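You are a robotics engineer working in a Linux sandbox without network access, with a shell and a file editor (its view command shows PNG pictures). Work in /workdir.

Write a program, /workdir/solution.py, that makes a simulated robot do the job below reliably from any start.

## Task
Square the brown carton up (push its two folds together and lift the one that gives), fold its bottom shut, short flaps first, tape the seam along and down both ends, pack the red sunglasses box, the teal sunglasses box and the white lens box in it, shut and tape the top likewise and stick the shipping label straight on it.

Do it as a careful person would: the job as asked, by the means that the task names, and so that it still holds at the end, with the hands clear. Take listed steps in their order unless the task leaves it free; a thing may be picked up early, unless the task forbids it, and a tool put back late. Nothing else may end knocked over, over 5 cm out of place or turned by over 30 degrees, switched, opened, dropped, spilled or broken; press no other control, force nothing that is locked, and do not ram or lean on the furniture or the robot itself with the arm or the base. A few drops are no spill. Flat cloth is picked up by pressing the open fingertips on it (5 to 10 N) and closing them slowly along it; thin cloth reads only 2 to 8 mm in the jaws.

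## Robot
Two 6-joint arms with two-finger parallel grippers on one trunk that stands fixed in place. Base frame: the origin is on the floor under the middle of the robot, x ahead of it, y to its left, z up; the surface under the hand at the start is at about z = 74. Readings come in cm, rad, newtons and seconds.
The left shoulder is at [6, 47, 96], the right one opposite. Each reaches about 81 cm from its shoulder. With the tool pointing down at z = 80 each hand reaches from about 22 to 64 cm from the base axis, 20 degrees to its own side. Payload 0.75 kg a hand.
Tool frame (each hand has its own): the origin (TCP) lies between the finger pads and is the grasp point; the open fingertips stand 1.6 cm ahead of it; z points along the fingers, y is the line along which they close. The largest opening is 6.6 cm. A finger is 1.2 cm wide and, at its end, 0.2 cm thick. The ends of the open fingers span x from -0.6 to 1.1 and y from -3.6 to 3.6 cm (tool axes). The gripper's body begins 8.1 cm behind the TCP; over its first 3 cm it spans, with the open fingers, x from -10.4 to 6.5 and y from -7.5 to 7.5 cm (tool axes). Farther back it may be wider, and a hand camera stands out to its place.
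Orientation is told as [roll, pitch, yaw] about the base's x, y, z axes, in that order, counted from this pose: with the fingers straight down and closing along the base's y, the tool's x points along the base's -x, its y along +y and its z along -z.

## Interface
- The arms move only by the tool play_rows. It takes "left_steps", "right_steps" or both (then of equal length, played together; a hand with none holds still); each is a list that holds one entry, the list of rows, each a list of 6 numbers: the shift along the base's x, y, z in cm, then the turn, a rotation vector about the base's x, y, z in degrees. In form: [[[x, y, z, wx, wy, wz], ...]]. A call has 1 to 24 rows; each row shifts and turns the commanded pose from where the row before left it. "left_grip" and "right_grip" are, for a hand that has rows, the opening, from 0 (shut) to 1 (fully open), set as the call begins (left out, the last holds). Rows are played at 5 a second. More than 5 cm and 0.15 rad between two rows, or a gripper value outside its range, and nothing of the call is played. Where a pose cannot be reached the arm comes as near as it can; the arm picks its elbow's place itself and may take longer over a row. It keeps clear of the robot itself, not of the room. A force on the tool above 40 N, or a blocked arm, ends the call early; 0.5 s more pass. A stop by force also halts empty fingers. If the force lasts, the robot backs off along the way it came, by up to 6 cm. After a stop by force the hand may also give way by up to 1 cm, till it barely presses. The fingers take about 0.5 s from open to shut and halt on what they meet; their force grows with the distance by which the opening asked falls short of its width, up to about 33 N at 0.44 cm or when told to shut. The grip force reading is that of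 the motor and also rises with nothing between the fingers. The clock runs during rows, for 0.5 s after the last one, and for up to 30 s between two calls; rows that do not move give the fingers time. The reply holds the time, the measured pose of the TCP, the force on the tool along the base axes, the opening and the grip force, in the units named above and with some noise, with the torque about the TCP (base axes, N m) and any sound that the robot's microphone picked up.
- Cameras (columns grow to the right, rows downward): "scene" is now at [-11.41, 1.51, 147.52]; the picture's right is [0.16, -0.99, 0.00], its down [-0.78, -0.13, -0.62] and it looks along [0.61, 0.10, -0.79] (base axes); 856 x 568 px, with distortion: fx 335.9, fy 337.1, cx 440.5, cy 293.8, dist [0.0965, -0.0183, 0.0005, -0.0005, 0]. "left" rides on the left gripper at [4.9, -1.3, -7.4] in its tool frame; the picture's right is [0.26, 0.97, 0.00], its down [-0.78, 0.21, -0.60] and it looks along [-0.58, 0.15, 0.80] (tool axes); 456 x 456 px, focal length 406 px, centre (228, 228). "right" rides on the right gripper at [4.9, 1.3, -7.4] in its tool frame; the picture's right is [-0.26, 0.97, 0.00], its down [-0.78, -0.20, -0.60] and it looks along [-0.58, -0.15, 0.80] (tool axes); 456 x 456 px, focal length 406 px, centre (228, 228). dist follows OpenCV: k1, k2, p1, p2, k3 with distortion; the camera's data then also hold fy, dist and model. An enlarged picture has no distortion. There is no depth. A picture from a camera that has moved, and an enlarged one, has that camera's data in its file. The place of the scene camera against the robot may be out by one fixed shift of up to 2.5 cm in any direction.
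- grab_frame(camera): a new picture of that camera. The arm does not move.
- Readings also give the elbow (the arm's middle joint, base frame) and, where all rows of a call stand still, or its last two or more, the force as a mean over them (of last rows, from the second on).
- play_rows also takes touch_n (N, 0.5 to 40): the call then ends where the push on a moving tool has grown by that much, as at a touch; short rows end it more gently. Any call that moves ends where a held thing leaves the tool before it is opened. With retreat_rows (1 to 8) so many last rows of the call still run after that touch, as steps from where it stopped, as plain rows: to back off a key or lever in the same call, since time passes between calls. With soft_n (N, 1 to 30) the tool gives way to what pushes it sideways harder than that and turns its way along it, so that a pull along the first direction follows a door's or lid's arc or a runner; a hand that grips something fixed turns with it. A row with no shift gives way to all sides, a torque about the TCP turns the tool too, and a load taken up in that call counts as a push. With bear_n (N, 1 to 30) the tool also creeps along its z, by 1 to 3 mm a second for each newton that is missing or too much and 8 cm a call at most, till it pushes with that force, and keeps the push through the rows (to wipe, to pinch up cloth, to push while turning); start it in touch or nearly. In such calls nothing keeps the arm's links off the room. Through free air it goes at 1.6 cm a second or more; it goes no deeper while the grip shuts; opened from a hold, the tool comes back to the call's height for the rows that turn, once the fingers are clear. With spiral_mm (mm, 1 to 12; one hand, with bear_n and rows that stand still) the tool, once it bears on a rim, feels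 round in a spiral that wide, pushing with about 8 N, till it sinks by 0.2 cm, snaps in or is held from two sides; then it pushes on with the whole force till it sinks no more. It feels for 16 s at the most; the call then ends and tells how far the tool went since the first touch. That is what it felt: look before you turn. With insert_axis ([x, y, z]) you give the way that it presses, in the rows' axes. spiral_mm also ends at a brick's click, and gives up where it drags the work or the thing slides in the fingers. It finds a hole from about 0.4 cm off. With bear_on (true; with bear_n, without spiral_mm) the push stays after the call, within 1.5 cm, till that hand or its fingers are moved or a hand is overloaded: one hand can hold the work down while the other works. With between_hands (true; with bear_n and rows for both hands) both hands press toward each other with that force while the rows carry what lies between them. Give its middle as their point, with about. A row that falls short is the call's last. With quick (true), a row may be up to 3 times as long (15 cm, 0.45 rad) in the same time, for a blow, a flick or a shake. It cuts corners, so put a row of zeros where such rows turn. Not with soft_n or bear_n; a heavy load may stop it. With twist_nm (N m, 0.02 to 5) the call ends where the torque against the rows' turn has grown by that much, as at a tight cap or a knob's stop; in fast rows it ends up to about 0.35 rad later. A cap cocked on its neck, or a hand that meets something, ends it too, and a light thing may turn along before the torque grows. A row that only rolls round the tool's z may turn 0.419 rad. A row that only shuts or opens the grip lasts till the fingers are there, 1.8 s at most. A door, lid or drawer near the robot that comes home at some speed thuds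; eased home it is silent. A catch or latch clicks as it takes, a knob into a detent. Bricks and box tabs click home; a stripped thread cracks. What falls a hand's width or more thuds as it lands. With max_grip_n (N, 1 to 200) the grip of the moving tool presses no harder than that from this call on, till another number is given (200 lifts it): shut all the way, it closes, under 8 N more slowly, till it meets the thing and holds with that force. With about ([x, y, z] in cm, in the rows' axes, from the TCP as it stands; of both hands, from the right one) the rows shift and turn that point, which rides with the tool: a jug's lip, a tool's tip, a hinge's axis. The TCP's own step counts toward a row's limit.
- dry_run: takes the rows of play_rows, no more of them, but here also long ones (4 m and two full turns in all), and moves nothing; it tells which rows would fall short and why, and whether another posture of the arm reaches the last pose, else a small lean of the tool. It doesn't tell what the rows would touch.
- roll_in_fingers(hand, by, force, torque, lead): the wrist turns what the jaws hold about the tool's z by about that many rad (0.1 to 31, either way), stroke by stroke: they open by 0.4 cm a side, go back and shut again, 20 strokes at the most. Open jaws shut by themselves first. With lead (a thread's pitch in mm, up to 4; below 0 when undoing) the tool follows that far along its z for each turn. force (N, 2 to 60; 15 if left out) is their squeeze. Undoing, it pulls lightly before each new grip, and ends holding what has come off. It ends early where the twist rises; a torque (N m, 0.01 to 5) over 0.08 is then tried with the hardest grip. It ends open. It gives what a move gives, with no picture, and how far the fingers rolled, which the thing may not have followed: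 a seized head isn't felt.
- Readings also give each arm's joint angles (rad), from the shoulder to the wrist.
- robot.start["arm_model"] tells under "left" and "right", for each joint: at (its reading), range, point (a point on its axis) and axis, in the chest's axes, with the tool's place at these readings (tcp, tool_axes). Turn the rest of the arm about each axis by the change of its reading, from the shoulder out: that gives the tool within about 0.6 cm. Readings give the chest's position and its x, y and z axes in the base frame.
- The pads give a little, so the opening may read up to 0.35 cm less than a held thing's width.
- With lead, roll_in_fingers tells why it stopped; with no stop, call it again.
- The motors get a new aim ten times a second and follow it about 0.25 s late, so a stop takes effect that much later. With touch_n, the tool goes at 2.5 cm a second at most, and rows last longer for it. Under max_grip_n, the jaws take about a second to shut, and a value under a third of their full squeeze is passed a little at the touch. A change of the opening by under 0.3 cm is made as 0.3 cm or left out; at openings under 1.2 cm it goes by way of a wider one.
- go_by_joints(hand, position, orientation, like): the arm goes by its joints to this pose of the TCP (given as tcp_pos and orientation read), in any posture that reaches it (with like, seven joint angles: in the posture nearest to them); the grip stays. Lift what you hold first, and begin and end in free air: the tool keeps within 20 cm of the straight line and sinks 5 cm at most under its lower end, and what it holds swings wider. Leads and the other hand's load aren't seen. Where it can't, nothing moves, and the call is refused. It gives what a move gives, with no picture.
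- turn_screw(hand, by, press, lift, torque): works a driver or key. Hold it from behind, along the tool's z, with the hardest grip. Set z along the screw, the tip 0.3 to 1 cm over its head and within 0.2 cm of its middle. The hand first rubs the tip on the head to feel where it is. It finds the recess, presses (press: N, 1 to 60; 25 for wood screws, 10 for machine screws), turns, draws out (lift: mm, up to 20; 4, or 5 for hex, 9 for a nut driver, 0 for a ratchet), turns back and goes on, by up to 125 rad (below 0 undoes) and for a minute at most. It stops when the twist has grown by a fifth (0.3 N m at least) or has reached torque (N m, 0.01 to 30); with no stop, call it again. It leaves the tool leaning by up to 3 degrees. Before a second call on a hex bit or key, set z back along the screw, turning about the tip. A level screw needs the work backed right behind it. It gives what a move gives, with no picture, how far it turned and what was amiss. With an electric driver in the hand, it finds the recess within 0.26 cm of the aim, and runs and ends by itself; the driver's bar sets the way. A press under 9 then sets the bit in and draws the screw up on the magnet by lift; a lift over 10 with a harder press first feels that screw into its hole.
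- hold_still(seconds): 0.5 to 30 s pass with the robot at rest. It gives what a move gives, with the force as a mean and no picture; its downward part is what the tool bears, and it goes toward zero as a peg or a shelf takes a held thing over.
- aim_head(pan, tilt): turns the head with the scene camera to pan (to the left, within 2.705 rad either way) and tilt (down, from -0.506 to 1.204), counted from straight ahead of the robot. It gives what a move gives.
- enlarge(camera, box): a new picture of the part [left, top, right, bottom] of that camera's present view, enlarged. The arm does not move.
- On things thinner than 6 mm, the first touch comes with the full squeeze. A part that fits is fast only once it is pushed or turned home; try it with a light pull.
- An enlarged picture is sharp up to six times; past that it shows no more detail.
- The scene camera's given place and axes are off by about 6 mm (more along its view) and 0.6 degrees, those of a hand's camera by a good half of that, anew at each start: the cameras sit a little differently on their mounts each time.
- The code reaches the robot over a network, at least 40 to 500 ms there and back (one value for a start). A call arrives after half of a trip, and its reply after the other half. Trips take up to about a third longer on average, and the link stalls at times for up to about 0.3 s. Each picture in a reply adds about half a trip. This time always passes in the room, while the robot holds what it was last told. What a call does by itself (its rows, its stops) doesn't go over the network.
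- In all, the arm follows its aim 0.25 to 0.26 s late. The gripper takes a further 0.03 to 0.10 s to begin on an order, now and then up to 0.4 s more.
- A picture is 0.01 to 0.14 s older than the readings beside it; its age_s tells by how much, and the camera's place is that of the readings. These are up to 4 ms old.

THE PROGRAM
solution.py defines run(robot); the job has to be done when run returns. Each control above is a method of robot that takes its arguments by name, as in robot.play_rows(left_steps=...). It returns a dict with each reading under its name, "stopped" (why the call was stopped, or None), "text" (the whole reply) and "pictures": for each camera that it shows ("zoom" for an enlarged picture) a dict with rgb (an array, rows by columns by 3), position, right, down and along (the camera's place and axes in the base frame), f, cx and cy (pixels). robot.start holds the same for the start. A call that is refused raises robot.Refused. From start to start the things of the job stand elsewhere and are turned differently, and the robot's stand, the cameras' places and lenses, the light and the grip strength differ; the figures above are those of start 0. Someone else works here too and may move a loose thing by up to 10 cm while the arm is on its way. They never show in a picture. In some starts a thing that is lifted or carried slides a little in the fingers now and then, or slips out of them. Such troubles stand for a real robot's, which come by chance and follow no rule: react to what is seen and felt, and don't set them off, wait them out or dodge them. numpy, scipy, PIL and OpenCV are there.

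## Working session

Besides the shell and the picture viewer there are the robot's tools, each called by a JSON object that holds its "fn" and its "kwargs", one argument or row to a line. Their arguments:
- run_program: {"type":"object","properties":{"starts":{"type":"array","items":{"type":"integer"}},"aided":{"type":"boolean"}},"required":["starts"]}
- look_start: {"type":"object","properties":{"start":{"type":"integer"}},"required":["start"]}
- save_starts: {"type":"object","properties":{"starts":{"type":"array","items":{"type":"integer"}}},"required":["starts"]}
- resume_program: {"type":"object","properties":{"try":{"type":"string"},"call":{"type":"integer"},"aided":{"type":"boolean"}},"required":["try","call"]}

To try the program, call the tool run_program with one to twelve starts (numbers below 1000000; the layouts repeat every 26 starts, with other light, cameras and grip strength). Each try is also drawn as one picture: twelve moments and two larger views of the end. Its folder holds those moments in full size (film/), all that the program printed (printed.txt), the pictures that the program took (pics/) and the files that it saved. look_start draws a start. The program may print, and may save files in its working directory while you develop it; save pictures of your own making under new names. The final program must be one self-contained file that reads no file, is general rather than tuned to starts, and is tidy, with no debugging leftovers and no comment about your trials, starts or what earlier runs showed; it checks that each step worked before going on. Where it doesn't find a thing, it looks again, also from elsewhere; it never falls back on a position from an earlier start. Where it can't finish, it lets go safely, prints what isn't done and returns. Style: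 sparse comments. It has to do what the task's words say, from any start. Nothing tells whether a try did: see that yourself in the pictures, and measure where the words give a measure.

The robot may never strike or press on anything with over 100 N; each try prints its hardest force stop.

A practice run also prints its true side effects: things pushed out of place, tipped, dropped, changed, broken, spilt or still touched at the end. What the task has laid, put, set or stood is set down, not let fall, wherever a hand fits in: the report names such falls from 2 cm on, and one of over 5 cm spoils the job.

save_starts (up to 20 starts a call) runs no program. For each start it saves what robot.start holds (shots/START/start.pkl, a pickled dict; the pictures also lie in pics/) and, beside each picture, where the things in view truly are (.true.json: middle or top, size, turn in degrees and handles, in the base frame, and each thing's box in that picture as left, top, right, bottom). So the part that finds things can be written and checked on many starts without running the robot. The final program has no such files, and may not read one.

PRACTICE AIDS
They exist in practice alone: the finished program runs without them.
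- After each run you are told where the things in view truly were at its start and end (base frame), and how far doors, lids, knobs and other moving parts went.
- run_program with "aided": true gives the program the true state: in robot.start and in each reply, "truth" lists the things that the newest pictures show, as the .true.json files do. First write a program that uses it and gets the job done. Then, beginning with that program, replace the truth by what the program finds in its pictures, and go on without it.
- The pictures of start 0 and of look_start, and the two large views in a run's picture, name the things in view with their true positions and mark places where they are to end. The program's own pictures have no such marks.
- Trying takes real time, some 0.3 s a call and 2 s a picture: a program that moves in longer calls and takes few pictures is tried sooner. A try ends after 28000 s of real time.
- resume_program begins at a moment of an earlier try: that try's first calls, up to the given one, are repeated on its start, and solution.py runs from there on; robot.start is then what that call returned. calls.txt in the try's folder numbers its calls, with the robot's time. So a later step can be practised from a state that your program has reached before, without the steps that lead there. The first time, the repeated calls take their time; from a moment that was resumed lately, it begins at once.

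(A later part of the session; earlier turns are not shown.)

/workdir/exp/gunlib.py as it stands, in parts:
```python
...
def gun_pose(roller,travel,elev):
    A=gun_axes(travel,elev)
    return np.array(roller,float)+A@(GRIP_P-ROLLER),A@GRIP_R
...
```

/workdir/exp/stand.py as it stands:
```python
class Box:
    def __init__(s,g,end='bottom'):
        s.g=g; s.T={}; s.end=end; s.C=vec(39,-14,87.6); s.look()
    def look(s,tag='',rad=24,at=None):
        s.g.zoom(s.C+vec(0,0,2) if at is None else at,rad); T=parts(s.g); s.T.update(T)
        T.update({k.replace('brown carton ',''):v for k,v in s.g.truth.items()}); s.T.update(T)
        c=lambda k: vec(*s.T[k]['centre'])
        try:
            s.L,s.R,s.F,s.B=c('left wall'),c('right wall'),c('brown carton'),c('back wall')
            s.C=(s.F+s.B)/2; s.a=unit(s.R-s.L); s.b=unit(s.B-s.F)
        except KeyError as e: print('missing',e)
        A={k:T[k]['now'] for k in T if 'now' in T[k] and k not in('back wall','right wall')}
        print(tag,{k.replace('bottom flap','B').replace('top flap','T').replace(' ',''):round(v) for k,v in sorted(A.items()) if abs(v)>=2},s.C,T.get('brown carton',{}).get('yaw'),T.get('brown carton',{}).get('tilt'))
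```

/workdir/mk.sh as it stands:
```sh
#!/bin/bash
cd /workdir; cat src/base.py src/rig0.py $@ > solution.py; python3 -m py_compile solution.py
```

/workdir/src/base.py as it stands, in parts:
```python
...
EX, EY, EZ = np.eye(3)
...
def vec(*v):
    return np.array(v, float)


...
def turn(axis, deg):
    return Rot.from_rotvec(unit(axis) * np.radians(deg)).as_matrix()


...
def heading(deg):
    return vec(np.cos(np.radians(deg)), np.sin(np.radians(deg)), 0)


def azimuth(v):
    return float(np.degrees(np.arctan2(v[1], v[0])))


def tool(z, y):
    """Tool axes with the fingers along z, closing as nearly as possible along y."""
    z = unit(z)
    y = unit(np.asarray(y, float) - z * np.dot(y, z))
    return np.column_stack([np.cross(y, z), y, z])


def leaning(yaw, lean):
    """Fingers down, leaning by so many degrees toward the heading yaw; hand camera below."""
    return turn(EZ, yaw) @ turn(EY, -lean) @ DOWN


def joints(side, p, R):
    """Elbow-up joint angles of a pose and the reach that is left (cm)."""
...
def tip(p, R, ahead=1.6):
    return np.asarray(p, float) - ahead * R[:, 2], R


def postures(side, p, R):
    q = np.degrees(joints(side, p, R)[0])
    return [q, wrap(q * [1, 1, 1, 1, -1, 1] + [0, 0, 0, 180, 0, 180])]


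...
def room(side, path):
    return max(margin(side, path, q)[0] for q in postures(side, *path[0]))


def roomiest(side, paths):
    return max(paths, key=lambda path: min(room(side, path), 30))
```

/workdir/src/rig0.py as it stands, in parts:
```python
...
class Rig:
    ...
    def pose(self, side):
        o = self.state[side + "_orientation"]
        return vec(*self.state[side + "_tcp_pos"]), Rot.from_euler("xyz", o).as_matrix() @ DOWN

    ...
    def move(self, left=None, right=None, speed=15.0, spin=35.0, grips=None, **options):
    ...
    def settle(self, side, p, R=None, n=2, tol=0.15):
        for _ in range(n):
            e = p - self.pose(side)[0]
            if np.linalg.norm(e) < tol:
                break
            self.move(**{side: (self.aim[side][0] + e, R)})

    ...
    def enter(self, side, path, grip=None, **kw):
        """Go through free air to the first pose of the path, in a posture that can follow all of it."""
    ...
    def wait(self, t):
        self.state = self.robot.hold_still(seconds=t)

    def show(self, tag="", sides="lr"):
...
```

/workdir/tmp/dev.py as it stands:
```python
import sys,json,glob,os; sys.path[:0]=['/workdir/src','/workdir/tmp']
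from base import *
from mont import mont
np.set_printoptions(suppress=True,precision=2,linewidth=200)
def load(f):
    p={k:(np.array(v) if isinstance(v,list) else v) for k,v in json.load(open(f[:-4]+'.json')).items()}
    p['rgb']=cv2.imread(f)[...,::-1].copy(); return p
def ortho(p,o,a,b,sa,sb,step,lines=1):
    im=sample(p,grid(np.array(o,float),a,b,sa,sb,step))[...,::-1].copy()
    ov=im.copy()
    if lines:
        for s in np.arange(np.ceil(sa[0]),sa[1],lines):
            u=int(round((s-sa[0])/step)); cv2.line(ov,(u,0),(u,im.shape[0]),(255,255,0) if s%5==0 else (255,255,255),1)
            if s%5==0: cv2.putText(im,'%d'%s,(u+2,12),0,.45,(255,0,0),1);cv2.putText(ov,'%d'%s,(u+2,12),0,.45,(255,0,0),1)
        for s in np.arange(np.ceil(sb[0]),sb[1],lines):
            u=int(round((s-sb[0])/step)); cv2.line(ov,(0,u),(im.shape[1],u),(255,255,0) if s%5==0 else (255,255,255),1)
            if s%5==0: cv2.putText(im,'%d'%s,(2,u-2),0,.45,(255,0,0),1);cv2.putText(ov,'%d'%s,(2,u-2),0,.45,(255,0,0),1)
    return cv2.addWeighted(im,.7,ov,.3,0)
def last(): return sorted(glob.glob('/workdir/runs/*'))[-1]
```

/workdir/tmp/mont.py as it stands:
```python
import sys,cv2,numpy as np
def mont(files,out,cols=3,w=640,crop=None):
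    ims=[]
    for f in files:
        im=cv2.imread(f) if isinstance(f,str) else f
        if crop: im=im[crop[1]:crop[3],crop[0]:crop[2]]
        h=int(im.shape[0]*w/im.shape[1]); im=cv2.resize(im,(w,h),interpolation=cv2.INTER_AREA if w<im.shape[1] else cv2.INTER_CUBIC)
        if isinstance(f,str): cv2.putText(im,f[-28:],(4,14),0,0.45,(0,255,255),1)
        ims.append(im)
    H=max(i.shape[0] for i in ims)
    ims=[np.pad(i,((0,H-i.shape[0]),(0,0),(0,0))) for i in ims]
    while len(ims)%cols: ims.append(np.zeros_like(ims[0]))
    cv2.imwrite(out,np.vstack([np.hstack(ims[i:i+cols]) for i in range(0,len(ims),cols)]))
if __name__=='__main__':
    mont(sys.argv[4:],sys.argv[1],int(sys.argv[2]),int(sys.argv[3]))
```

{"fn": "resume_program", "kwargs": {
  "try": "026_start5",
  "call": 50,
  "aided": true
}}

```text
start 5: the program ran to its end; ended at 156 s after 26 calls; force stops 1, the hardest at 40 N; side effects: none; picture: runs/028_start5/film.png
truly, at the start (base frame, cm): brown carton middle [49.9, -6.0, 74.2], turned -90.0 degrees; red sunglasses box middle [38.6, 12.4, 76.1], turned -156.0 degrees; brown carton inside top [45.4, -6.0, 82.8], turned -90.0 degrees; teal sunglasses box middle [40.8, 28.2, 76.1], turned 39.0 degrees; white lens box middle [66.0, 11.1, 76.0], turned -141.0 degrees; shipping label middle [65.9, 24.0, 81.5], turned -90.0 degrees; brown carton left bottom flap middle [40.9, -2.5, 74.9], turned to 0.0 degrees (shut 90.0, open 0.0); brown carton front bottom flap middle [40.5, -6.0, 74.2], turned to 0.0 degrees (shut 90.0, open 0.0); brown carton left wall middle [49.9, -2.5, 74.9], turned to 2.0 degrees (shut 90.0, open 0.0); brown carton back bottom flap middle [40.5, -23.0, 75.2], turned to 0.0 degrees (shut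 90.0, open 0.0); brown carton right bottom flap middle [40.9, -26.5, 74.5], turned to -0.0 degrees (shut 90.0, open 0.0); label feeder middle [68.5, 24.0, 77.7], turned -90.0 degrees; brown carton back wall middle [49.9, -23.0, 75.2], turned to 178.0 degrees (shut 90.0, open 0.0); brown carton left top flap middle [58.9, -2.5, 74.9], turned to 0.0 degrees (shut 90.0, open 0.0); brown carton front top flap middle [59.3, -6.0, 74.2], turned to 0.0 degrees (shut 90.0, open 0.0); brown carton back top flap middle [59.3, -23.0, 75.2], turned to 0.0 degrees (shut 90.0, open 0.0)
truly, at the end (base frame, cm): brown carton middle [36.7, -18.4, 87.6], turned -16.0 degrees; red sunglasses box middle [38.4, 12.6, 76.1], turned -156.0 degrees; teal sunglasses box middle [40.8, 28.2, 76.1], turned 39.0 degrees; white lens box middle [66.3, 11.4, 76.0], turned -138.0 degrees; shipping label middle [65.9, 24.0, 81.5], turned -90.0 degrees; brown carton front bottom flap middle [36.7, -18.5, 97.0], turned to -1.2 degrees (shut 90.0, open 0.0); brown carton left bottom flap middle [32.3, -10.0, 96.6], turned to -0.6 degrees (shut 90.0, open 0.0); brown carton back bottom flap middle [51.1, -9.0, 97.0], turned to 1.4 degrees (shut 90.0, open 0.0); brown carton left wall middle [32.3, -10.1, 87.6], turned to 48.9 degrees (shut 90.0, open 0.0); brown carton back wall middle [51.1, -8.9, 87.6], turned to 131.1 degrees (shut 90.0, open 0.0); brown carton right bottom flap middle [55.6, -17.3, 96.6], turned to -1.4 degrees (shut 90.0, open 0.0); brown carton front top flap middle [36.7, -18.4, 78.3], turned to -0.6 degrees (shut 90.0, open 0.0); brown carton left top flap middle [32.3, -10.0, 78.7], turned to -0.3 degrees (shut 90.0, open 0.0); brown carton right wall middle [55.5, -17.2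, 87.6], turned to 48.9 degrees (shut 90.0, open 0.0); brown carton back top flap middle [51.1, -8.9, 78.3], turned to -0.2 degrees (shut 90.0, open 0.0); brown carton right top flap middle [55.6, -17.3, 78.7], turned to -1.4 degrees (shut 90.0, open 0.0)
truly, parts that move: brown carton left bottom flap turns from 90 (shut) to 0 (open) degrees: 0 at the start, -0.6 to 4 on the way, -0.6 at the end; brown carton front bottom flap turns from 90 (shut) to 0 (open) degrees: 0 at the start, -3.6 to 1.2 on the way, -1.2 at the end; brown carton left wall turns from 90 (shut) to 0 (open) degrees: 2 at the start, 2 to 75.8 on the way, 48.9 at the end; brown carton back bottom flap turns from 90 (shut) to 0 (open) degrees: 0 at the start, -0.9 to 1.4 on the way, 1.4 at the end; brown carton right bottom flap turns from 90 (shut) to 0 (open) degrees: -0 at the start, -1.4 to 3.7 on the way, -1.4 at the end; brown carton back wall turns from 90 (shut) to 0 (open) degrees: 178 at the start, 104.2 to 178 on the way, 131.1 at the end; brown carton left top flap turns from 90 (shut) to 0 (open) degrees: 0 at the start, -0.3 to 0 on the way, -0.3 at the end; brown carton front top flap turns from 90 (shut) to 0 (open) degrees: 0 at the start, -5.4 to 1.3 on the way, -0.6 at the end
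 {'leftwall': 76} [ 38.45 -14.6   87.6 ] -92.0 90
[-18.11 -18.51 104.79  29.28 103.88  76.78]
 {'leftwall': 76} [ 38.45 -14.6   87.6 ] -92.0 90
[39.  -2.4 92.3] [ 38.  -26.8  92.3] [-0.28 -0.96  0.  ]
   hop left direct -0 options [17, -14]
pre t=119 | l p[39.6  0.9 99.4] e[ 0.04  0.25 -0.29] r[ 0.6  0.3 -0. ] F[ 1.1 -0.8  0.8] g0.00 q[ 30.  57. 105.] | r p[ 36.9 -30.1  99.8] e[-0.   -0.34  0.13] r[-0.3  0.1  0.1] F[ 0.5 -0.2  1.8] g0.00 q[34. 45. 99.]
30 {'leftB': 4, 'leftwall': 46, 'rightB': 4} [ 39.6 -14.4  87.6] -57.0 90
 t=122 | l p[38.2 -4.2 98.3] e[ 0.15  0.4  -0.97] r[0.9 0.4 0.3] F[-3.3  5.7 -1. ] g0.00 q[ 22.  59. 116.] | r p[ 38.  -24.8  98.7] e[-0.43 -0.42 -0.59] r[-0.6  0.9  0.2] F[-2.1 -2.1 -0.1] g0.00 q[ 23.  41. 116.]
60 {'leftB': 2, 'leftwall': 31} [ 38.6 -14.3  87.6] -43.0 90
 t=124 | l p[37.7 -6.5 96. ] e[ 0.3   0.47 -0.95] r[0.9 0.4 0.1] F[-3.8  5.3 -0.7] g0.00 q[ 17.  61. 121.] | r p[ 38.7 -22.4  96.5] e[-0.36 -0.38 -0.43] r[-0.3  0.9 -0.2] F[-3.1 -4.1  2.3] g0.00 q[ 17.  39. 124.]
90 {'leftwall': 25} [ 38.4 -14.1  87.6] -38.0 90
 t=126 | l p[37.3 -7.6 93.6] e[ 0.18  0.32 -0.07] r[0.1 0.5 0.1] F[-1.1  4.5  5.8] g0.00 q[ 14.  61. 124.] | r p[ 39.2 -21.5  93.6] e[-0.16 -0.34 -0.1 ] r[-0.1  0.3 -0.2] F[-1.  -3.2  2.5] g0.00 q[ 13.  35. 129.]
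120 {'frontT': -5, 'leftwall': 23, 'rightB': 2} [ 38.75 -13.8   87.6 ] -38.0 90
 t=129 | l p[37.5 -7.7 93.8] e[ 0.27 -0.37  3.23] r[-3.3 -1.5  0.2] F[-3.6  7.  19.2] g0.00 q[  3.  68. 131.] | r p[ 39.6 -21.1  93.4] e[0.46 0.6  2.79] r[ 3.  -3.5 -0.1] F[-7.1 -3.2 24.2] g0.00 q[ -2.  40. 144.]
back {'leftwall': 49} [ 38.8  -13.05  88.3 ] -42.0 87
160 {'backT': 3, 'frontB': -4, 'frontT': -4, 'leftwall': 36} [ 42.2  -13.95  87.6 ] -11.0 90
 t=139 | l p[38.  -6.1 92.7] e[0. 0. 0.] r[0. 0. 0.] F[ 3.2 -6.4  7.8] g0.00 q[ -7.  76. 136.] | r p[ 39.2 -22.7  92.4] e[0. 0. 0.] r[0. 0. 0.] F[-1.5  0.2  7.4] g0.00 q[-13.  48. 154.] stopped in row 21 (right hand): the force on the tool passed its limit at 40 N (the readings are from after the stop); the commanded pose is now the measured one
back {'leftwall': 49} [ 43.9  -13.65  87.6 ] -16.0 90
later {'leftwall': 49} [ 43.9  -13.65  87.6 ] -16.0 90
```

```bash
cd /workdir; sed -n 50,58p runs/028_start5/calls.txt; cat > exp/e20.py <<'E'
def run(robot):
    g=Rig(robot)
    B=Box(g); C=B.C.copy(); C[2]=92.3; off=4.5; r=6.5
    d=12*B.a+off*B.b; yaw=azimuth(d)-np.degrees(np.arctan2(off,12)); a=heading(yaw); b=heading(yaw+90); print(yaw)
    def at(k,t,rr=r,back=0):
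        lean=np.interp(t,[0,90,130,160],[35,25,10,0]); t=np.radians(t); u=-k*a
        return tip(C+k*((12+back)*a+off*b)+rr*(np.sin(t)*u+np.cos(t)*EZ)+.5*EZ,turn(EY,-10)@leaning(azimuth(u),lean)@turn(EZ,180))
    L=lambda *x:at(-1,*x); R=lambda *x:at(1,*x)
    g.enter('left',[L(0,14,4),L(0,r,3),L(90),L(160)],0); g.enter('right',[R(0,14,4),R(0,r,3),R(90),R(160)],0)
    g.move(left=L(0,r,3),right=R(0,r,3)); g.show('pre')
    last=-10
    for t in (10,30,60,90,120):
        ts=np.linspace(last,t,4)[1:]; last=t
        g.move(left=[L(x) for x in ts],right=[R(x) for x in ts],speed=5); B.look(t)
    g.show()
    ts=[100,80,60,40,20]
    g.move(left=[L(x) for x in ts],right=[R(x) for x in ts],speed=5); B.look('back')
    ts=[40,60,80,100,120,135,150,160]
    g.move(left=[L(x) for x in ts],right=[R(x) for x in ts],speed=5); B.look('160'); g.show()
    ts=[140,120,100,80,60,40,20]
    g.move(left=[L(x) for x in ts],right=[R(x) for x in ts],speed=5); B.look('back')
    g.wait(10); B.look('later')
E
./mk.sh exp/cart.py exp/stand.py exp/e20.py
```

```text
50 102.3 s enlarge
51 104.5 s play_rows
52 106.9 s play_rows
53 107.2 s grab_frame
54 107.6 s enlarge
55 112.8 s go_by_joints
56 113.2 s enlarge
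57 115.2 s go_by_joints
58 116.2 s play_rows
```

{"fn": "resume_program", "kwargs": {
  "try": "028_start5",
  "call": 56,
  "aided": true
}}

```text
start 5: the program ran to its end; ended at 157 s after 24 calls; force stops 0; side effects: parcel left bottom is still touched; parcel back bottom is still touched; parcel front bottom is still touched; parcel back is still touched; picture: runs/029_start5/film.png
truly, at the start (base frame, cm): brown carton middle [49.9, -6.0, 74.2], turned -90.0 degrees; red sunglasses box middle [38.6, 12.4, 76.1], turned -156.0 degrees; brown carton inside top [45.4, -6.0, 82.8], turned -90.0 degrees; teal sunglasses box middle [40.8, 28.2, 76.1], turned 39.0 degrees; white lens box middle [66.0, 11.1, 76.0], turned -141.0 degrees; shipping label middle [65.9, 24.0, 81.5], turned -90.0 degrees; brown carton left bottom flap middle [40.9, -2.5, 74.9], turned to 0.0 degrees (shut 90.0, open 0.0); brown carton front bottom flap middle [40.5, -6.0, 74.2], turned to 0.0 degrees (shut 90.0, open 0.0); brown carton left wall middle [49.9, -2.5, 74.9], turned to 2.0 degrees (shut 90.0, open 0.0); brown carton back bottom flap middle [40.5, -23.0, 75.2], turned to 0.0 degrees (shut 90.0, open 0.0); brown carton right bottom flap middle [40.9, -26.5, 74.5], turned to -0.0 degrees (shut 90.0, open 0.0); label feeder middle [68.5, 24.0, 77.7], turned -90.0 degrees; brown carton back wall middle [49.9, -23.0, 75.2], turned to 178.0 degrees (shut 90.0, open 0.0); brown carton left top flap middle [58.9, -2.5, 74.9], turned to 0.0 degrees (shut 90.0, open 0.0); brown carton front top flap middle [59.3, -6.0, 74.2], turned to 0.0 degrees (shut 90.0, open 0.0); brown carton back top flap middle [59.3, -23.0, 75.2], turned to 0.0 degrees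 (shut 90.0, open 0.0)
truly, at the end (base frame, cm): brown carton middle [35.3, -20.5, 89.3], turned 2.0 degrees; red sunglasses box middle [38.4, 12.6, 76.1], turned -156.0 degrees; teal sunglasses box middle [40.8, 28.2, 76.1], turned 39.0 degrees; white lens box middle [66.3, 11.4, 76.0], turned -138.0 degrees; shipping label middle [65.9, 24.0, 81.5], turned -90.0 degrees; brown carton front bottom flap middle [35.5, -19.8, 98.7], turned to -1.3 degrees (shut 90.0, open 0.0); brown carton left wall middle [29.0, -14.3, 88.9], turned to 45.4 degrees (shut 90.0, open 0.0); brown carton back wall middle [46.9, -7.7, 88.1], turned to 134.6 degrees (shut 90.0, open 0.0); brown carton left top flap middle [28.8, -15.0, 79.9], turned to -1.4 degrees (shut 90.0, open 0.0); brown carton left bottom flap middle [28.8, -13.3, 97.8], turned to -4.6 degrees (shut 90.0, open 0.0); brown carton right bottom flap middle [53.4, -13.2, 97.5], turned to -1.2 degrees (shut 90.0, open 0.0); brown carton right wall middle [53.3, -13.9, 88.6], turned to 45.4 degrees (shut 90.0, open 0.0); brown carton back top flap middle [46.8, -8.5, 78.8], turned to 0.4 degrees (shut 90.0, open 0.0); brown carton back bottom flap middle [47.0, -6.7, 97.5], turned to -2.6 degrees (shut 90.0, open 0.0); brown carton front top flap middle [35.2, -21.4, 80.0], turned to -1.4 degrees (shut 90.0, open 0.0); brown carton right top flap middle [53.1, -14.6, 79.6], turned to 0.7 degrees (shut 90.0, open 0.0)
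truly, parts that move: brown carton left bottom flap turns from 90 (shut) to 0 (open) degrees: 0 at the start, -10.6 to 3.7 on the way, -4.6 at the end; brown carton front bottom flap turns from 90 (shut) to 0 (open) degrees: 0 at the start, -1.3 to 5.7 on the way, -1.3 at the end; brown carton left wall turns from 90 (shut) to 0 (open) degrees: 2 at the start, 2 to 75.8 on the way, 45.4 at the end; brown carton back bottom flap turns from 90 (shut) to 0 (open) degrees: 0 at the start, -2.7 to 1.6 on the way, -2.6 at the end; brown carton right bottom flap turns from 90 (shut) to 0 (open) degrees: -0 at the start, -1.5 to 3.4 on the way, -1.2 at the end; brown carton back wall turns from 90 (shut) to 0 (open) degrees: 178 at the start, 104.2 to 178 on the way, 134.6 at the end; brown carton left top flap turns from 90 (shut) to 0 (open) degrees: 0 at the start, -1.4 to 0 on the way, -1.4 at the end; brown carton front top flap turns from 90 (shut) to 0 (open) degrees: 0 at the start, -1.4 to 1.3 on the way, -1.4 at the end
 {'leftwall': 76} [ 38.45 -14.6   87.6 ] -92.0 90
-94.40013661163043
   hop left direct -0 options [18, -14]
pre t=120 | l p[ 35.1   1.8 100.2] e[ 0.11  0.18 -0.38] r[0.4 0.3 0. ] F[ 0.7 -0.3  1.6] g0.00 q[ 22.  48. 123.] | r p[ 41.7 -31.2 101. ] e[ 0.22 -0.37  0.46] r[-0.2 -0.3 -0.4] F[ 0.3 -0.6  1.8] g0.00 q[38. 59. 83.]
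10 {'leftB': 4, 'leftwall': 72, 'rightB': 3} [ 38.4 -14.3  87.6] -64.0 90
30 {'leftB': 4, 'leftwall': 51, 'rightB': 3} [ 38.3 -14.3  87.6] -41.0 90
60 {'leftwall': 36, 'rightB': 2} [ 38.05 -14.2   87.6 ] -19.0 90
90 {'leftwall': 32} [ 38.6 -14.1  87.6] -11.0 90
120 {'leftwall': 32} [ 38.7 -14.   87.6] -11.0 90
 t=132 | l p[34.2 -7.9 93.5] e[ 0.04 -0.34  2.44] r[-2.8 -0.8  0.3] F[-2.6  5.9 16.3] g0.00 q[ -1.  69. 148.] | r p[ 42.5 -21.3  93.5] e[0.34 0.38 2.39] r[ 2.3 -2.8 -0.2] F[-8.7 -4.3 22.4] g0.00 q[  9.  45. 121.]
back {'leftwall': 52} [ 38.7 -12.6  88.3] -19.0 87
160 {'frontB': 6, 'leftB': -11, 'leftwall': 42} [ 41.9 -13.6  87.6] 9.0 90
 t=141 | l p[34.1 -5.8 92.2] e[-0.32 -1.29  3.97] r[-5.3 -1.7 -0.7] F[-3.  -1.6 25.8] g0.00 q[ -8.  81. 151.] | r p[ 42.8 -23.4  92.5] e[0.87 1.27 4.19] r[ 4.3 -5.3  0.3] F[-8.6 -0.8 32.5] g0.00 q[ -7.  50. 133.]
back {'backB': -3, 'leftB': -5, 'leftwall': 46} [ 41.15 -14.    88.6 ] 1.0 94
later {'backB': -3, 'leftB': -5, 'leftwall': 45} [ 41.1 -14.1  88.7] 2.0 95
```

```bash
cd /workdir; cat > exp/e21.py <<'E'
def run(robot):
    g=Rig(robot)
    B=Box(g); a=B.a; b=np.cross(EZ,a)
    P=B.F-5*a; P[2]=98.0
    RL=tool(a*np.sin(.6)-EZ*np.cos(.6),b)
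    W=roomiest('left',[[(P+7*EZ-3*a,R),(P,R)] for R in(RL,RL@turn(EZ,180))]); print(room('left',W),W[0][1])
    g.enter('left',W,.7); g.move(left=W[1],speed=6); g.settle('left',P,n=1); g.move(left=g.aim['left'],grips={'left':0}); g.show('pinch','l'); B.look('pinched')
    H=B.F+12.2*a+8.5*b; H[2]=92.3; r=6.5
    def R(t,rr=r,back=0):
        lean=np.interp(t,[0,90,130,160],[35,25,10,0]); t=np.radians(t); u=-a
        return tip(H+back*a+rr*(np.sin(t)*u+np.cos(t)*EZ)+.5*EZ,turn(EY,-5)@leaning(azimuth(u),lean)@turn(EZ,180))
    g.enter('right',[R(0,14,6),R(0,r,5),R(90),R(160)],0)
    g.move(right=R(0,r,5)); g.move(right=R(0),speed=4); B.look(0)
    last=0
    for t in (20,40,90,120):
        ts=np.linspace(last,t,4)[1:]; last=t
        g.move(right=[R(x) for x in ts],speed=5); B.look(t)
    g.show()
    ts=[100,80,60,40,20]
    g.move(right=[R(x) for x in ts],speed=5); B.look('back')
    ts=[40,60,80,100,120,135,150,160]
    g.move(right=[R(x) for x in ts],speed=5); B.look('160'); g.show()
    ts=[140,120,100,80,60,40,20]
    g.move(right=[R(x) for x in ts],speed=5); B.look('back')
    g.wait(10); B.look('later')
E
./mk.sh exp/cart.py exp/stand.py exp/e21.py
```

```text
(no output)
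```

{"fn": "resume_program", "kwargs": {
  "try": "028_start5",
  "call": 56,
  "aided": true
}}

```text
start 5: the program ran to its end; ended at 160 s after 28 calls; force stops 5, the hardest at 48 N; side effects: parcel front bottom is still touched; parcel right bottom is still touched; picture: runs/030_start5/film.png
truly, at the start (base frame, cm): brown carton middle [49.9, -6.0, 74.2], turned -90.0 degrees; red sunglasses box middle [38.6, 12.4, 76.1], turned -156.0 degrees; brown carton inside top [45.4, -6.0, 82.8], turned -90.0 degrees; teal sunglasses box middle [40.8, 28.2, 76.1], turned 39.0 degrees; white lens box middle [66.0, 11.1, 76.0], turned -141.0 degrees; shipping label middle [65.9, 24.0, 81.5], turned -90.0 degrees; brown carton left bottom flap middle [40.9, -2.5, 74.9], turned to 0.0 degrees (shut 90.0, open 0.0); brown carton front bottom flap middle [40.5, -6.0, 74.2], turned to 0.0 degrees (shut 90.0, open 0.0); brown carton left wall middle [49.9, -2.5, 74.9], turned to 2.0 degrees (shut 90.0, open 0.0); brown carton back bottom flap middle [40.5, -23.0, 75.2], turned to 0.0 degrees (shut 90.0, open 0.0); brown carton right bottom flap middle [40.9, -26.5, 74.5], turned to -0.0 degrees (shut 90.0, open 0.0); label feeder middle [68.5, 24.0, 77.7], turned -90.0 degrees; brown carton back wall middle [49.9, -23.0, 75.2], turned to 178.0 degrees (shut 90.0, open 0.0); brown carton left top flap middle [58.9, -2.5, 74.9], turned to 0.0 degrees (shut 90.0, open 0.0); brown carton front top flap middle [59.3, -6.0, 74.2], turned to 0.0 degrees (shut 90.0, open 0.0); brown carton back top flap middle [59.3, -23.0, 75.2], turned to 0.0 degrees (shut 90.0, open 0.0)
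truly, at the end (base frame, cm): brown carton middle [31.2, -11.9, 87.6], turned -91.0 degrees; red sunglasses box middle [38.2, 13.0, 76.1], turned -153.0 degrees; brown carton inside top [39.8, -12.1, 92.1], turned -91.0 degrees; teal sunglasses box middle [40.8, 28.2, 76.1], turned 39.0 degrees; shipping label middle [65.9, 24.0, 81.5], turned -90.0 degrees; brown carton right bottom flap middle [37.4, -18.3, 96.6], turned to 1.6 degrees (shut 90.0, open 0.0); brown carton front bottom flap middle [31.2, -11.9, 97.0], turned to 0.4 degrees (shut 90.0, open 0.0); brown carton right wall middle [37.5, -18.3, 87.6], turned to 133.7 degrees (shut 90.0, open 0.0); brown carton back bottom flap middle [44.0, -0.5, 97.0], turned to 0.8 degrees (shut 90.0, open 0.0); brown carton left bottom flap middle [37.8, 5.9, 96.6], turned to 1.0 degrees (shut 90.0, open 0.0); brown carton left wall middle [37.8, 5.9, 87.6], turned to 133.7 degrees (shut 90.0, open 0.0); brown carton back wall middle [44.1, -0.5, 87.6], turned to 46.3 degrees (shut 90.0, open 0.0); brown carton right top flap middle [37.4, -18.3, 78.7], turned to 0.7 degrees (shut 90.0, open 0.0); brown carton front top flap middle [31.1, -11.9, 78.3], turned to -1.1 degrees (shut 90.0, open 0.0); brown carton left top flap middle [37.8, 5.9, 78.7], turned to -0.2 degrees (shut 90.0, open 0.0); brown carton back top flap middle [44.0, -0.5, 78.3], turned to 1.7 degrees (shut 90.0, open 0.0)
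truly, parts that move: brown carton left bottom flap turns from 90 (shut) to 0 (open) degrees: 0 at the start, 0 to 5.9 on the way, 1 at the end; brown carton front bottom flap turns from 90 (shut) to 0 (open) degrees: 0 at the start, -0.3 to 1.2 on the way, 0.4 at the end; brown carton left wall turns from 90 (shut) to 0 (open) degrees: 2 at the start, 2 to 134.7 on the way, 133.7 at the end; brown carton back bottom flap turns from 90 (shut) to 0 (open) degrees: 0 at the start, 0 to 1.4 on the way, 0.8 at the end; brown carton right bottom flap turns from 90 (shut) to 0 (open) degrees: -0 at the start, -0 to 3.4 on the way, 1.6 at the end; brown carton back wall turns from 90 (shut) to 0 (open) degrees: 178 at the start, 45.3 to 178 on the way, 46.3 at the end; brown carton left top flap turns from 90 (shut) to 0 (open) degrees: 0 at the start, -0.3 to 0.1 on the way, -0.2 at the end; brown carton front top flap turns from 90 (shut) to 0 (open) degrees: 0 at the start, -1.7 to 1.3 on the way, -1.1 at the end
 {'leftwall': 76} [ 38.45 -14.6   87.6 ] -92.0 90
40.670364731824016 [[ 0.03  1.   -0.02]
 [ 0.82 -0.04 -0.56]
 [-0.56  0.   -0.83]]
   hop left direct -146 options [41, 16]
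pinch t=124 | l p[30.4 -7.4 98.4] e[ 0.14 -0.24  1.09] r[-1.3 -0.3  0.7] F[ 0.8 -0.4 15.6] g0.25 q[ 23.  52. -41.]
pinched {'leftwall': 76} [ 39.25 -14.1   87.6 ] -89.0 90
0 {'leftwall': 89, 'rightB': 2} [ 39.5  -12.3   87.65] -89.0 90
20 {'leftwall': 105, 'rightB': 3} [39.15 -9.9  87.65] -89.0 90
40 {'leftwall': 117, 'rightB': 3} [38.5  -8.25 87.6 ] -89.0 90
90 {'leftwall': 135} [37.15 -6.15 87.6 ] -89.0 90
120 {'leftwall': 134} [37.35 -6.1  87.6 ] -90.0 90
 t=139 | l p[30.7 -7.2 98.4] e[ 0.47 -0.05  1.09] r[-1.5 -0.6  0.8] F[0.7 1.9 1.5] g0.25 q[ 23.  51. -42.] | r p[ 40.  -20.3  96.7] e[0. 0. 0.] r[0. 0. 0.] F[1.1 0.6 0.3] g0.00 q[ 18.  50. 114.] stopped in row 6 (right hand): the force on the tool passed its limit at 44 N (the readings are from after the stop); the commanded pose is now the measured one
back {'leftwall': 135} [37.3  -6.05 87.6 ] -90.0 90
160 {'leftwall': 135, 'rightB': 2} [37.65 -6.15 87.6 ] -91.0 90
 t=146 | l p[30.9 -7.1 98.4] e[0.64 0.07 1.06] r[-1.5 -1.2  0. ] F[ 1.2 -0.6  3.5] g0.25 q[ 23.  51. -43.] | r p[ 39.8 -20.   96.7] e[0. 0. 0.] r[0. 0. 0.] F[ 0.9 -0.4  0.5] g0.00 q[ 19.  50. 113.] stopped in row 15 (right hand): the force on the tool passed its limit at 46 N (the readings are from after the stop); the commanded pose is now the measured one
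back {'leftwall': 134} [37.65 -6.2  87.6 ] -91.0 90
later {'leftwall': 134} [37.65 -6.2  87.6 ] -91.0 90
```

```bash
cd /workdir; tail -1 runs/030_start5/calls.txt; cat > exp/e22.py <<'E'
def run(robot):
    g=Rig(robot); B=Box(g); a=B.a; b=np.cross(EZ,a)
    p,R=g.pose('right')
    g.move(right=(p+10*a,R),speed=4); B.look('off'); g.wait(10); B.look('10s')
    H=B.R.copy(); H[2]=92.3; u=np.cross(EZ,B.b); u*=-np.sign(u@a)
    def at(H,u,t,tt,r=5.2):
        t,tt=np.radians([t,tt]); z=-(np.sin(tt)*u+np.cos(tt)*EZ)
        return H+r*(np.sin(t)*u+np.cos(t)*EZ),tool(z,k*u)
    for k in(1,-1): print(k,room('right',[at(H,u,0,0,14),at(H,u,0,0),at(H,u,50,40)]))
    k=1
    g.move(right=(p+10*a+10*EZ,R))
    g.enter('right',[at(H,u,0,0,15),at(H,u,0,0),at(H,u,50,40)],.8)
    g.move(right=at(H,u,0,0,5.8),speed=5); g.move(right=g.aim['right'],grips={'right':0}); B.look('pinch'); g.show('','r')
    H=B.F+12.2*a+8.5*b; H[2]=92.3; u=-a
    g.move(right=at(H,u,0,0,5.8),speed=3); B.look('square')
    for t in(15,30,50):
        g.move(right=at(H,u,t,t*.8,5.8),speed=3,spin=15); B.look(t); g.show('','r')
    g.move(right=g.aim['right'],grips={'right':.7}); B.look('open')
    g.move(right=at(H,u,35,25,15),speed=4); B.look('out')
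E
./mk.sh exp/cart.py exp/stand.py exp/e22.py
```

```text
84 159.7 s enlarge
```

{"fn": "resume_program", "kwargs": {
  "try": "030_start5",
  "call": 84,
  "aided": true
}}

```text
start 5: the program ran to its end; ended at 198 s after 23 calls; force stops 5, the hardest at 48 N; side effects: parcel right bottom is still touched; parcel front bottom is still touched; picture: runs/031_start5/film.png
truly, at the start (base frame, cm): brown carton middle [49.9, -6.0, 74.2], turned -90.0 degrees; red sunglasses box middle [38.6, 12.4, 76.1], turned -156.0 degrees; brown carton inside top [45.4, -6.0, 82.8], turned -90.0 degrees; teal sunglasses box middle [40.8, 28.2, 76.1], turned 39.0 degrees; white lens box middle [66.0, 11.1, 76.0], turned -141.0 degrees; shipping label middle [65.9, 24.0, 81.5], turned -90.0 degrees; brown carton left bottom flap middle [40.9, -2.5, 74.9], turned to 0.0 degrees (shut 90.0, open 0.0); brown carton front bottom flap middle [40.5, -6.0, 74.2], turned to 0.0 degrees (shut 90.0, open 0.0); brown carton left wall middle [49.9, -2.5, 74.9], turned to 2.0 degrees (shut 90.0, open 0.0); brown carton back bottom flap middle [40.5, -23.0, 75.2], turned to 0.0 degrees (shut 90.0, open 0.0); brown carton right bottom flap middle [40.9, -26.5, 74.5], turned to -0.0 degrees (shut 90.0, open 0.0); label feeder middle [68.5, 24.0, 77.7], turned -90.0 degrees; brown carton back wall middle [49.9, -23.0, 75.2], turned to 178.0 degrees (shut 90.0, open 0.0); brown carton left top flap middle [58.9, -2.5, 74.9], turned to 0.0 degrees (shut 90.0, open 0.0); brown carton front top flap middle [59.3, -6.0, 74.2], turned to 0.0 degrees (shut 90.0, open 0.0); brown carton back top flap middle [59.3, -23.0, 75.2], turned to 0.0 degrees (shut 90.0,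 open 0.0)
truly, at the end (base frame, cm): brown carton middle [31.3, -11.8, 87.7], turned -91.0 degrees; red sunglasses box middle [38.2, 13.0, 76.1], turned -153.0 degrees; brown carton inside top [40.0, -12.0, 92.1], turned -91.0 degrees; teal sunglasses box middle [40.8, 28.2, 76.1], turned 39.0 degrees; white lens box middle [66.3, 11.4, 76.0], turned -138.0 degrees; shipping label middle [65.9, 24.0, 81.5], turned -90.0 degrees; brown carton right bottom flap middle [39.7, -21.8, 96.3], turned to 23.4 degrees (shut 90.0, open 0.0); brown carton front bottom flap middle [31.4, -11.8, 97.1], turned to 0.5 degrees (shut 90.0, open 0.0); brown carton right wall middle [39.8, -23.5, 87.7], turned to 94.2 degrees (shut 90.0, open 0.0); brown carton left bottom flap middle [40.2, 0.8, 96.6], turned to 1.0 degrees (shut 90.0, open 0.0); brown carton back bottom flap middle [48.6, -10.9, 97.0], turned to 0.8 degrees (shut 90.0, open 0.0); brown carton back wall middle [48.7, -10.9, 87.7], turned to 85.8 degrees (shut 90.0, open 0.0); brown carton left wall middle [40.2, 0.8, 87.7], turned to 94.2 degrees (shut 90.0, open 0.0); brown carton right top flap middle [39.8, -23.5, 78.7], turned to 0.7 degrees (shut 90.0, open 0.0); brown carton front top flap middle [31.3, -11.8, 78.3], turned to 0.3 degrees (shut 90.0, open 0.0); brown carton back top flap middle [48.5, -10.9, 78.3], turned to 1.4 degrees (shut 90.0, open 0.0)
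truly, parts that move: brown carton left bottom flap turns from 90 (shut) to 0 (open) degrees: 0 at the start, 0 to 5.9 on the way, 1 at the end; brown carton front bottom flap turns from 90 (shut) to 0 (open) degrees: 0 at the start, -0.3 to 1.2 on the way, 0.5 at the end; brown carton left wall turns from 90 (shut) to 0 (open) degrees: 2 at the start, 2 to 134.7 on the way, 94.2 at the end; brown carton back bottom flap turns from 90 (shut) to 0 (open) degrees: 0 at the start, 0 to 1.4 on the way, 0.8 at the end; brown carton right bottom flap turns from 90 (shut) to 0 (open) degrees: -0 at the start, -0 to 37.1 on the way, 23.4 at the end; brown carton back wall turns from 90 (shut) to 0 (open) degrees: 178 at the start, 45.3 to 178 on the way, 85.8 at the end; brown carton left top flap turns from 90 (shut) to 0 (open) degrees: 0 at the start, -0.3 to 0.1 on the way, -0.2 at the end; brown carton front top flap turns from 90 (shut) to 0 (open) degrees: 0 at the start, -1.7 to 1.3 on the way, 0.3 at the end
 {'leftwall': 134} [37.65 -6.2  87.6 ] -91.0 90
off {'leftwall': 105} [ 39.55 -10.    87.6 ] -92.0 90
10s {'leftwall': 105} [ 39.55 -10.    87.6 ] -92.0 90
1 22.35885756394042
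-1 18.360621467331868
pinch {'leftwall': 105, 'rightB': 2} [39.55 -9.95 87.6 ] -92.0 90
 t=186 | r p[ 39.4 -22.2  98.7] e[ 0.07 -0.02  0.58] r[0.1 1.  0.3] F[-1.4 -2.3  4.5] g0.25 q[ 1. 80. 23.]
square {'leftwall': 95} [ 39.75 -11.35  87.6 ] -92.0 90
15 {'leftwall': 92, 'rightB': 12} [ 39.8 -11.8  87.6] -92.0 90
 t=190 | r p[ 39.6 -23.1  98.5] e[ 0.11 -0.4   0.57] r[0.6 0.8 0.9] F[-4.2 -5.5  2.3] g0.25 q[-8. 88. 40.]
30 {'leftwall': 92, 'rightB': 24} [ 39.9  -11.75  87.6 ] -92.0 90
 t=192 | r p[ 39.7 -21.9  98.1] e[ 0.2  -0.56  0.75] r[0.4 1.3 0.8] F[-3.5 -7.4  4.7] g0.25 q[-16.  99.  44.]
50 {'backT': 2, 'leftwall': 92, 'rightB': 37} [ 39.9 -11.7  87.6] -92.0 90
 t=194 | r p[ 39.7 -20.7  97.4] e[0. 0. 0.] r[0. 0. 0.] F[-3.7 -6.6  8.4] g0.25 q[-23. 109.  45.] right hand out of reach, approached as far as the arm can: row 6 (row 6: the arm would meet the other arm; short by 0.3 cm and 0.052 rad)
open {'backT': 2, 'leftwall': 92, 'rightB': 24} [ 39.9 -11.7  87.6] -92.0 90
out {'leftwall': 94, 'rightB': 23} [ 40.   -11.35  87.7 ] -91.0 90
```

```bash
cd /workdir
cat > tmp/plan1.py <<'E'
from dev import *
exec(open('/workdir/exp/gunlib.py').read())
def tape_path(W,h,top,es=(125,110,75,35,20,60)):
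    X=heading(h); C=vec(*W,top); r=1.15; L=12.4+r
    pts=[(C-L*X-5*EZ,es[0]),(C-L*X+r*EZ,es[1]),(C+r*EZ,es[2]),(C+L*X+r*EZ,es[3]),(C+L*X-5*EZ,es[4]),(C+L*X-5*EZ,es[5])]
    return [gun_pose(p,h,e) for p,e in pts]
for es in((125,110,75,35,20,60),(100,90,60,35,30,60),(160,130,90,45,10,60)):
  print(es)
  for W in((42,0),(42,-8),(42,-16),(38,-4),(46,-8)):
    print(W,' '.join('%d:%3d/%3d'%(h,room('right',tape_path(W,h,93.1,es)),room('right',tape_path(W,h,84.9,es))) for h in range(105,256,15)))
E
cd tmp; python3 plan1.py
```

```text
(125, 110, 75, 35, 20, 60)
(42, 0) 105:-294/-292 120:-195/-192 135:-80/-77 150:-37/-51 165:-136/-120 180:-227/-212 195:-304/-290 210:-366/-353 225:-411/-398 240:-438/-426 255:-447/-435
(42, -8) 105:-200/-197 120:-99/-96 135:-44/-57 150:-49/-63 165:-109/-91 180:-191/-176 195:-266/-246 210:-314/-300 225:-351/-338 240:-371/-358 255:-373/-360
(42, -16) 105:-105/-102 120:-51/-63 135:-52/-66 150:-58/-74 165:-91/-86 180:-165/-148 195:-224/-209 210:-268/-254 225:-297/-283 240:-308/-294 255:-303/-289
(38, -4) 105:-241/-239 120:-146/-144 135:-42/-54 150:-45/-59 165:-77/-70 180:-165/-149 195:-240/-225 210:-300/-286 225:-344/-331 240:-371/-358 255:-381/-368
(46, -8) 105:-208/-205 120:-102/-99 135:-40/-53 150:-60/-62 165:-154/-138 180:-236/-221 195:-303/-289 210:-354/-341 225:-389/-376 240:-406/-393 255:-404/-392
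(100, 90, 60, 35, 30, 60)
(42, 0) 105:-269/-261 120:-175/-163 135:-71/-52 150:-36/-50 165:-50/-64 180:-122/-96 195:-187/-163 210:-243/-220 225:-286/-264 240:-317/-295 255:-333/-312
(42, -8) 105:-176/-166 120:-83/-67 135:-44/-57 150:-48/-63 165:-58/-75 180:-82/-54 195:-151/-116 210:-191/-167 225:-229/-206 240:-254/-231 255:-265/-242
(42, -16) 105:-85/-71 120:-51/-63 135:-51/-66 150:-57/-73 165:-63/-84 180:-64/-23 195:-105/-78 210:-148/-122 225:-178/-154 240:-196/-172 255:-201/-177
(38, -4) 105:-216/-207 120:-127/-114 135:-42/-54 150:-44/-59 165:-53/-69 180:-63/-84 195:-125/-98 210:-179/-154 225:-221/-198 240:-251/-228 255:-268/-246
(46, -8) 105:-186/-175 120:-88/-72 135:-40/-53 150:-47/-61 165:-58/-77 180:-124/-98 195:-183/-158 210:-231/-208 225:-267/-244 240:-289/-267 255:-297/-276
(160, 130, 90, 45, 10, 60)
(42, 0) 105:-314/-318 120:-212/-216 135:-95/-100 150:-97/-103 165:-215/-220 180:-317/-322 195:-402/-406 210:-468/-472 225:-514/-518 240:-539/-543 255:-543/-547
(42, -8) 105:-219/-223 120:-116/-121 135:-44/-57 150:-85/-91 165:-193/-198 180:-285/-290 195:-359/-364 210:-416/-420 225:-452/-457 240:-469/-473 255:-465/-470
(42, -16) 105:-124/-128 120:-51/-63 135:-52/-66 150:-84/-91 165:-180/-186 180:-260/-266 195:-324/-329 210:-369/-374 225:-396/-400 240:-403/-408 255:-391/-396
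(38, -4) 105:-261/-265 120:-164/-169 135:-53/-57 150:-46/-59 165:-156/-162 180:-255/-260 195:-337/-342 210:-401/-406 225:-446/-450 240:-471/-475 255:-476/-480
(46, -8) 105:-227/-231 120:-119/-123 135:-40/-53 150:-133/-139 165:-240/-245 180:-331/-335 195:-403/-408 210:-457/-461 225:-491/-495 240:-504/-508 255:-496/-500
```

```bash
cd /workdir/tmp; cat > plan2.py <<'E'
from dev import *
exec(open('/workdir/exp/gunlib.py').read())
def tape_path(W,h,top,es):
    X=heading(h); C=vec(*W,top); r=1.15; L=12.4+r
    pts=[(C-L*X-5*EZ,es[0]),(C-L*X+r*EZ,es[1]),(C+r*EZ,es[2]),(C+L*X+r*EZ,es[3]),(C+L*X-5*EZ,es[4]),(C+L*X-5*EZ,es[5])]
    return [gun_pose(p,h,e) for p,e in pts]
es=(105,95,65,35,25,60)
for lean,roll in((42,0),(42,180),(0,0),(0,180)):
  GRIP_R=leaning(0,lean)@turn(EZ,roll); print(lean,roll)
  for W in((42,0),(42,-10),(42,-20),(42,-30),(35,-10),(48,-20)):
    print('%9s'%str(W),' '.join('%d:%4d'%(h,max(-99,min(room('right',tape_path(W,h,z,es)) for z in(93.1,84.9)))) for h in range(75,256,15)))
GRIP_R=leaning(0,42)
for p,R in tape_path((42,-15),150,93.1,es): print(p,postures('right',p,R),joints('right',p,R)[1])
E
python3 plan2.py
```

```text
42 0
  (42, 0) 75: -99 90: -99 105: -99 120: -99 135: -72 150: -50 165: -69 180: -99 195: -99 210: -99 225: -99 240: -99 255: -99
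(42, -10) 75: -99 90: -99 105: -99 120: -65 135: -59 150: -66 165: -78 180: -98 195: -99 210: -99 225: -99 240: -99 255: -99
(42, -20) 75: -99 90: -99 105: -64 120: -67 135: -70 150: -77 165: -89 180: -66 195: -99 210: -99 225: -99 240: -99 255: -99
(42, -30) 75: -99 90: -71 105: -73 120: -74 135: -79 150: -87 165: -99 180: -99 195: -91 210: -99 225: -99 240: -99 255: -99
(35, -10) 75: -99 90: -99 105: -99 120: -65 135: -65 150: -68 165: -76 180: -88 195: -87 210: -99 225: -99 240: -99 255: -99
(48, -20) 75: -99 90: -99 105: -63 120: -61 135: -66 150: -78 165: -92 180: -99 195: -99 210: -99 225: -99 240: -99 255: -99
42 180
  (42, 0) 75: -99 90: -99 105: -99 120: -99 135: -72 150:   5 165: -69 180: -99 195: -99 210: -99 225: -99 240: -99 255: -99
(42, -10) 75: -99 90: -99 105: -99 120: -65 135:  13 150:  32 165: -28 180: -98 195: -99 210: -99 225: -99 240: -99 255: -99
(42, -20) 75: -99 90: -99 105: -47 120:  15 135:  31 150:  35 165:  -5 180: -66 195: -99 210: -99 225: -99 240: -99 255: -99
(42, -30) 75: -99 90: -23 105:  18 120:  32 135:  44 150:  30 165:  -1 180: -52 195: -91 210: -99 225: -99 240: -99 255: -99
(35, -10) 75: -99 90: -99 105: -99 120: -65 135:  11 150:  30 165:  32 180: -25 195: -87 210: -99 225: -99 240: -99 255: -99
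(48, -20) 75: -99 90: -99 105: -63 120:  13 135:  31 150:  -2 165: -72 180: -99 195: -99 210: -99 225: -99 240: -99 255: -99
0 0
  (42, 0) 75: -99 90: -99 105: -99 120: -25 135: -77 150: -51 165: -17 180: -47 195: -99 210: -99 225: -99 240: -99 255: -99
(42, -10) 75: -99 90: -90 105: -13 120: -81 135: -65 150: -42 165: -14 180:  -4 195: -76 210: -99 225: -99 240: -99 255: -99
(42, -20) 75: -52 90:   1 105: -84 120: -73 135: -58 150: -37 165:  -8 180:   7 195: -41 210: -92 225: -99 240: -99 255: -99
(42, -30) 75:   8 90: -86 105: -77 120: -67 135: -53 150: -32 165:   0 180:   2 195: -24 210: -63 225: -89 240: -99 255: -99
(35, -10) 75: -99 90: -73 105:  -6 120: -84 135: -72 150: -56 165: -33 180:  -4 195:   0 210: -63 225: -99 240: -99 255: -99
(48, -20) 75: -82 90: -10 105: -82 120: -67 135: -47 150: -20 165:   8 180: -49 195: -99 210: -99 225: -99 240: -99 255: -99
0 180
  (42, 0) 75: -99 90: -99 105: -99 120: -25 135:  12 150:  26 165:  12 180: -47 195: -99 210: -99 225: -99 240: -99 255: -99
(42, -10) 75: -99 90: -90 105: -13 120:  14 135:  27 150:  32 165:  19 180:  -4 195: -76 210: -99 225: -99 240: -99 255: -99
(42, -20) 75: -52 90:   1 105:  17 120:  28 135:  33 150:  25 165:  11 180:   2 195: -41 210: -92 225: -99 240: -99 255: -99
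(42, -30) 75:   8 90:  20 105:  28 120:  29 135:  22 150:   9 165: -17 180:   2 195: -24 210: -63 225: -89 240: -99 255: -99
(35, -10) 75: -99 90: -73 105:  -6 120:  14 135:  26 150:  35 165:  27 180:  14 195:   0 210: -63 225: -99 240: -99 255: -99
(48, -20) 75: -82 90: -10 105:  15 120:  27 135:  35 150:  24 165:   8 180: -49 195: -99 210: -99 225: -99 240: -99 255: -99
[ 61.1  -25.11 104.99] [array([  8.19,  32.54,  57.74,  46.99,  70.95, 126.44]), array([   8.19,   32.54,   57.74, -133.01,  -70.95,  -53.56])] 4.905531365973616
[ 58.46 -23.58 112.28] [array([ 12.22,  23.44,  57.98,  39.03,  69.42, 130.06]), array([  12.22,   23.44,   57.98, -140.97,  -69.42,  -49.94])] 4.95516471170756
[ 38.33 -11.96 112.36] [array([ 51.33,  -7.4 , 101.29, -16.87,  35.26, 169.25]), array([ 51.33,  -7.4 , 101.29, 163.13, -35.26, -10.75])] 17.736205506770624
[ 19.3   -0.97 107.59] [array([  95.36,    8.48,  100.02,  -72.75,   66.69, -141.26]), array([ 95.36,   8.48, 100.02, 107.25, -66.69,  38.74])] 17.267314712932233
[17.47  0.09 98.96] [array([  99.12,   20.84,  104.35,  -82.76,   71.25, -128.58]), array([ 99.12,  20.84, 104.35,  97.24, -71.25,  51.42])] 18.898594148878075
[ 25.25  -4.4  105.73] [array([  79.68,   -1.99,  109.18,  -56.08,   42.94, -141.25]), array([ 79.68,  -1.99, 109.18, 123.92, -42.94,  38.75])] 20.787042404949332
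```

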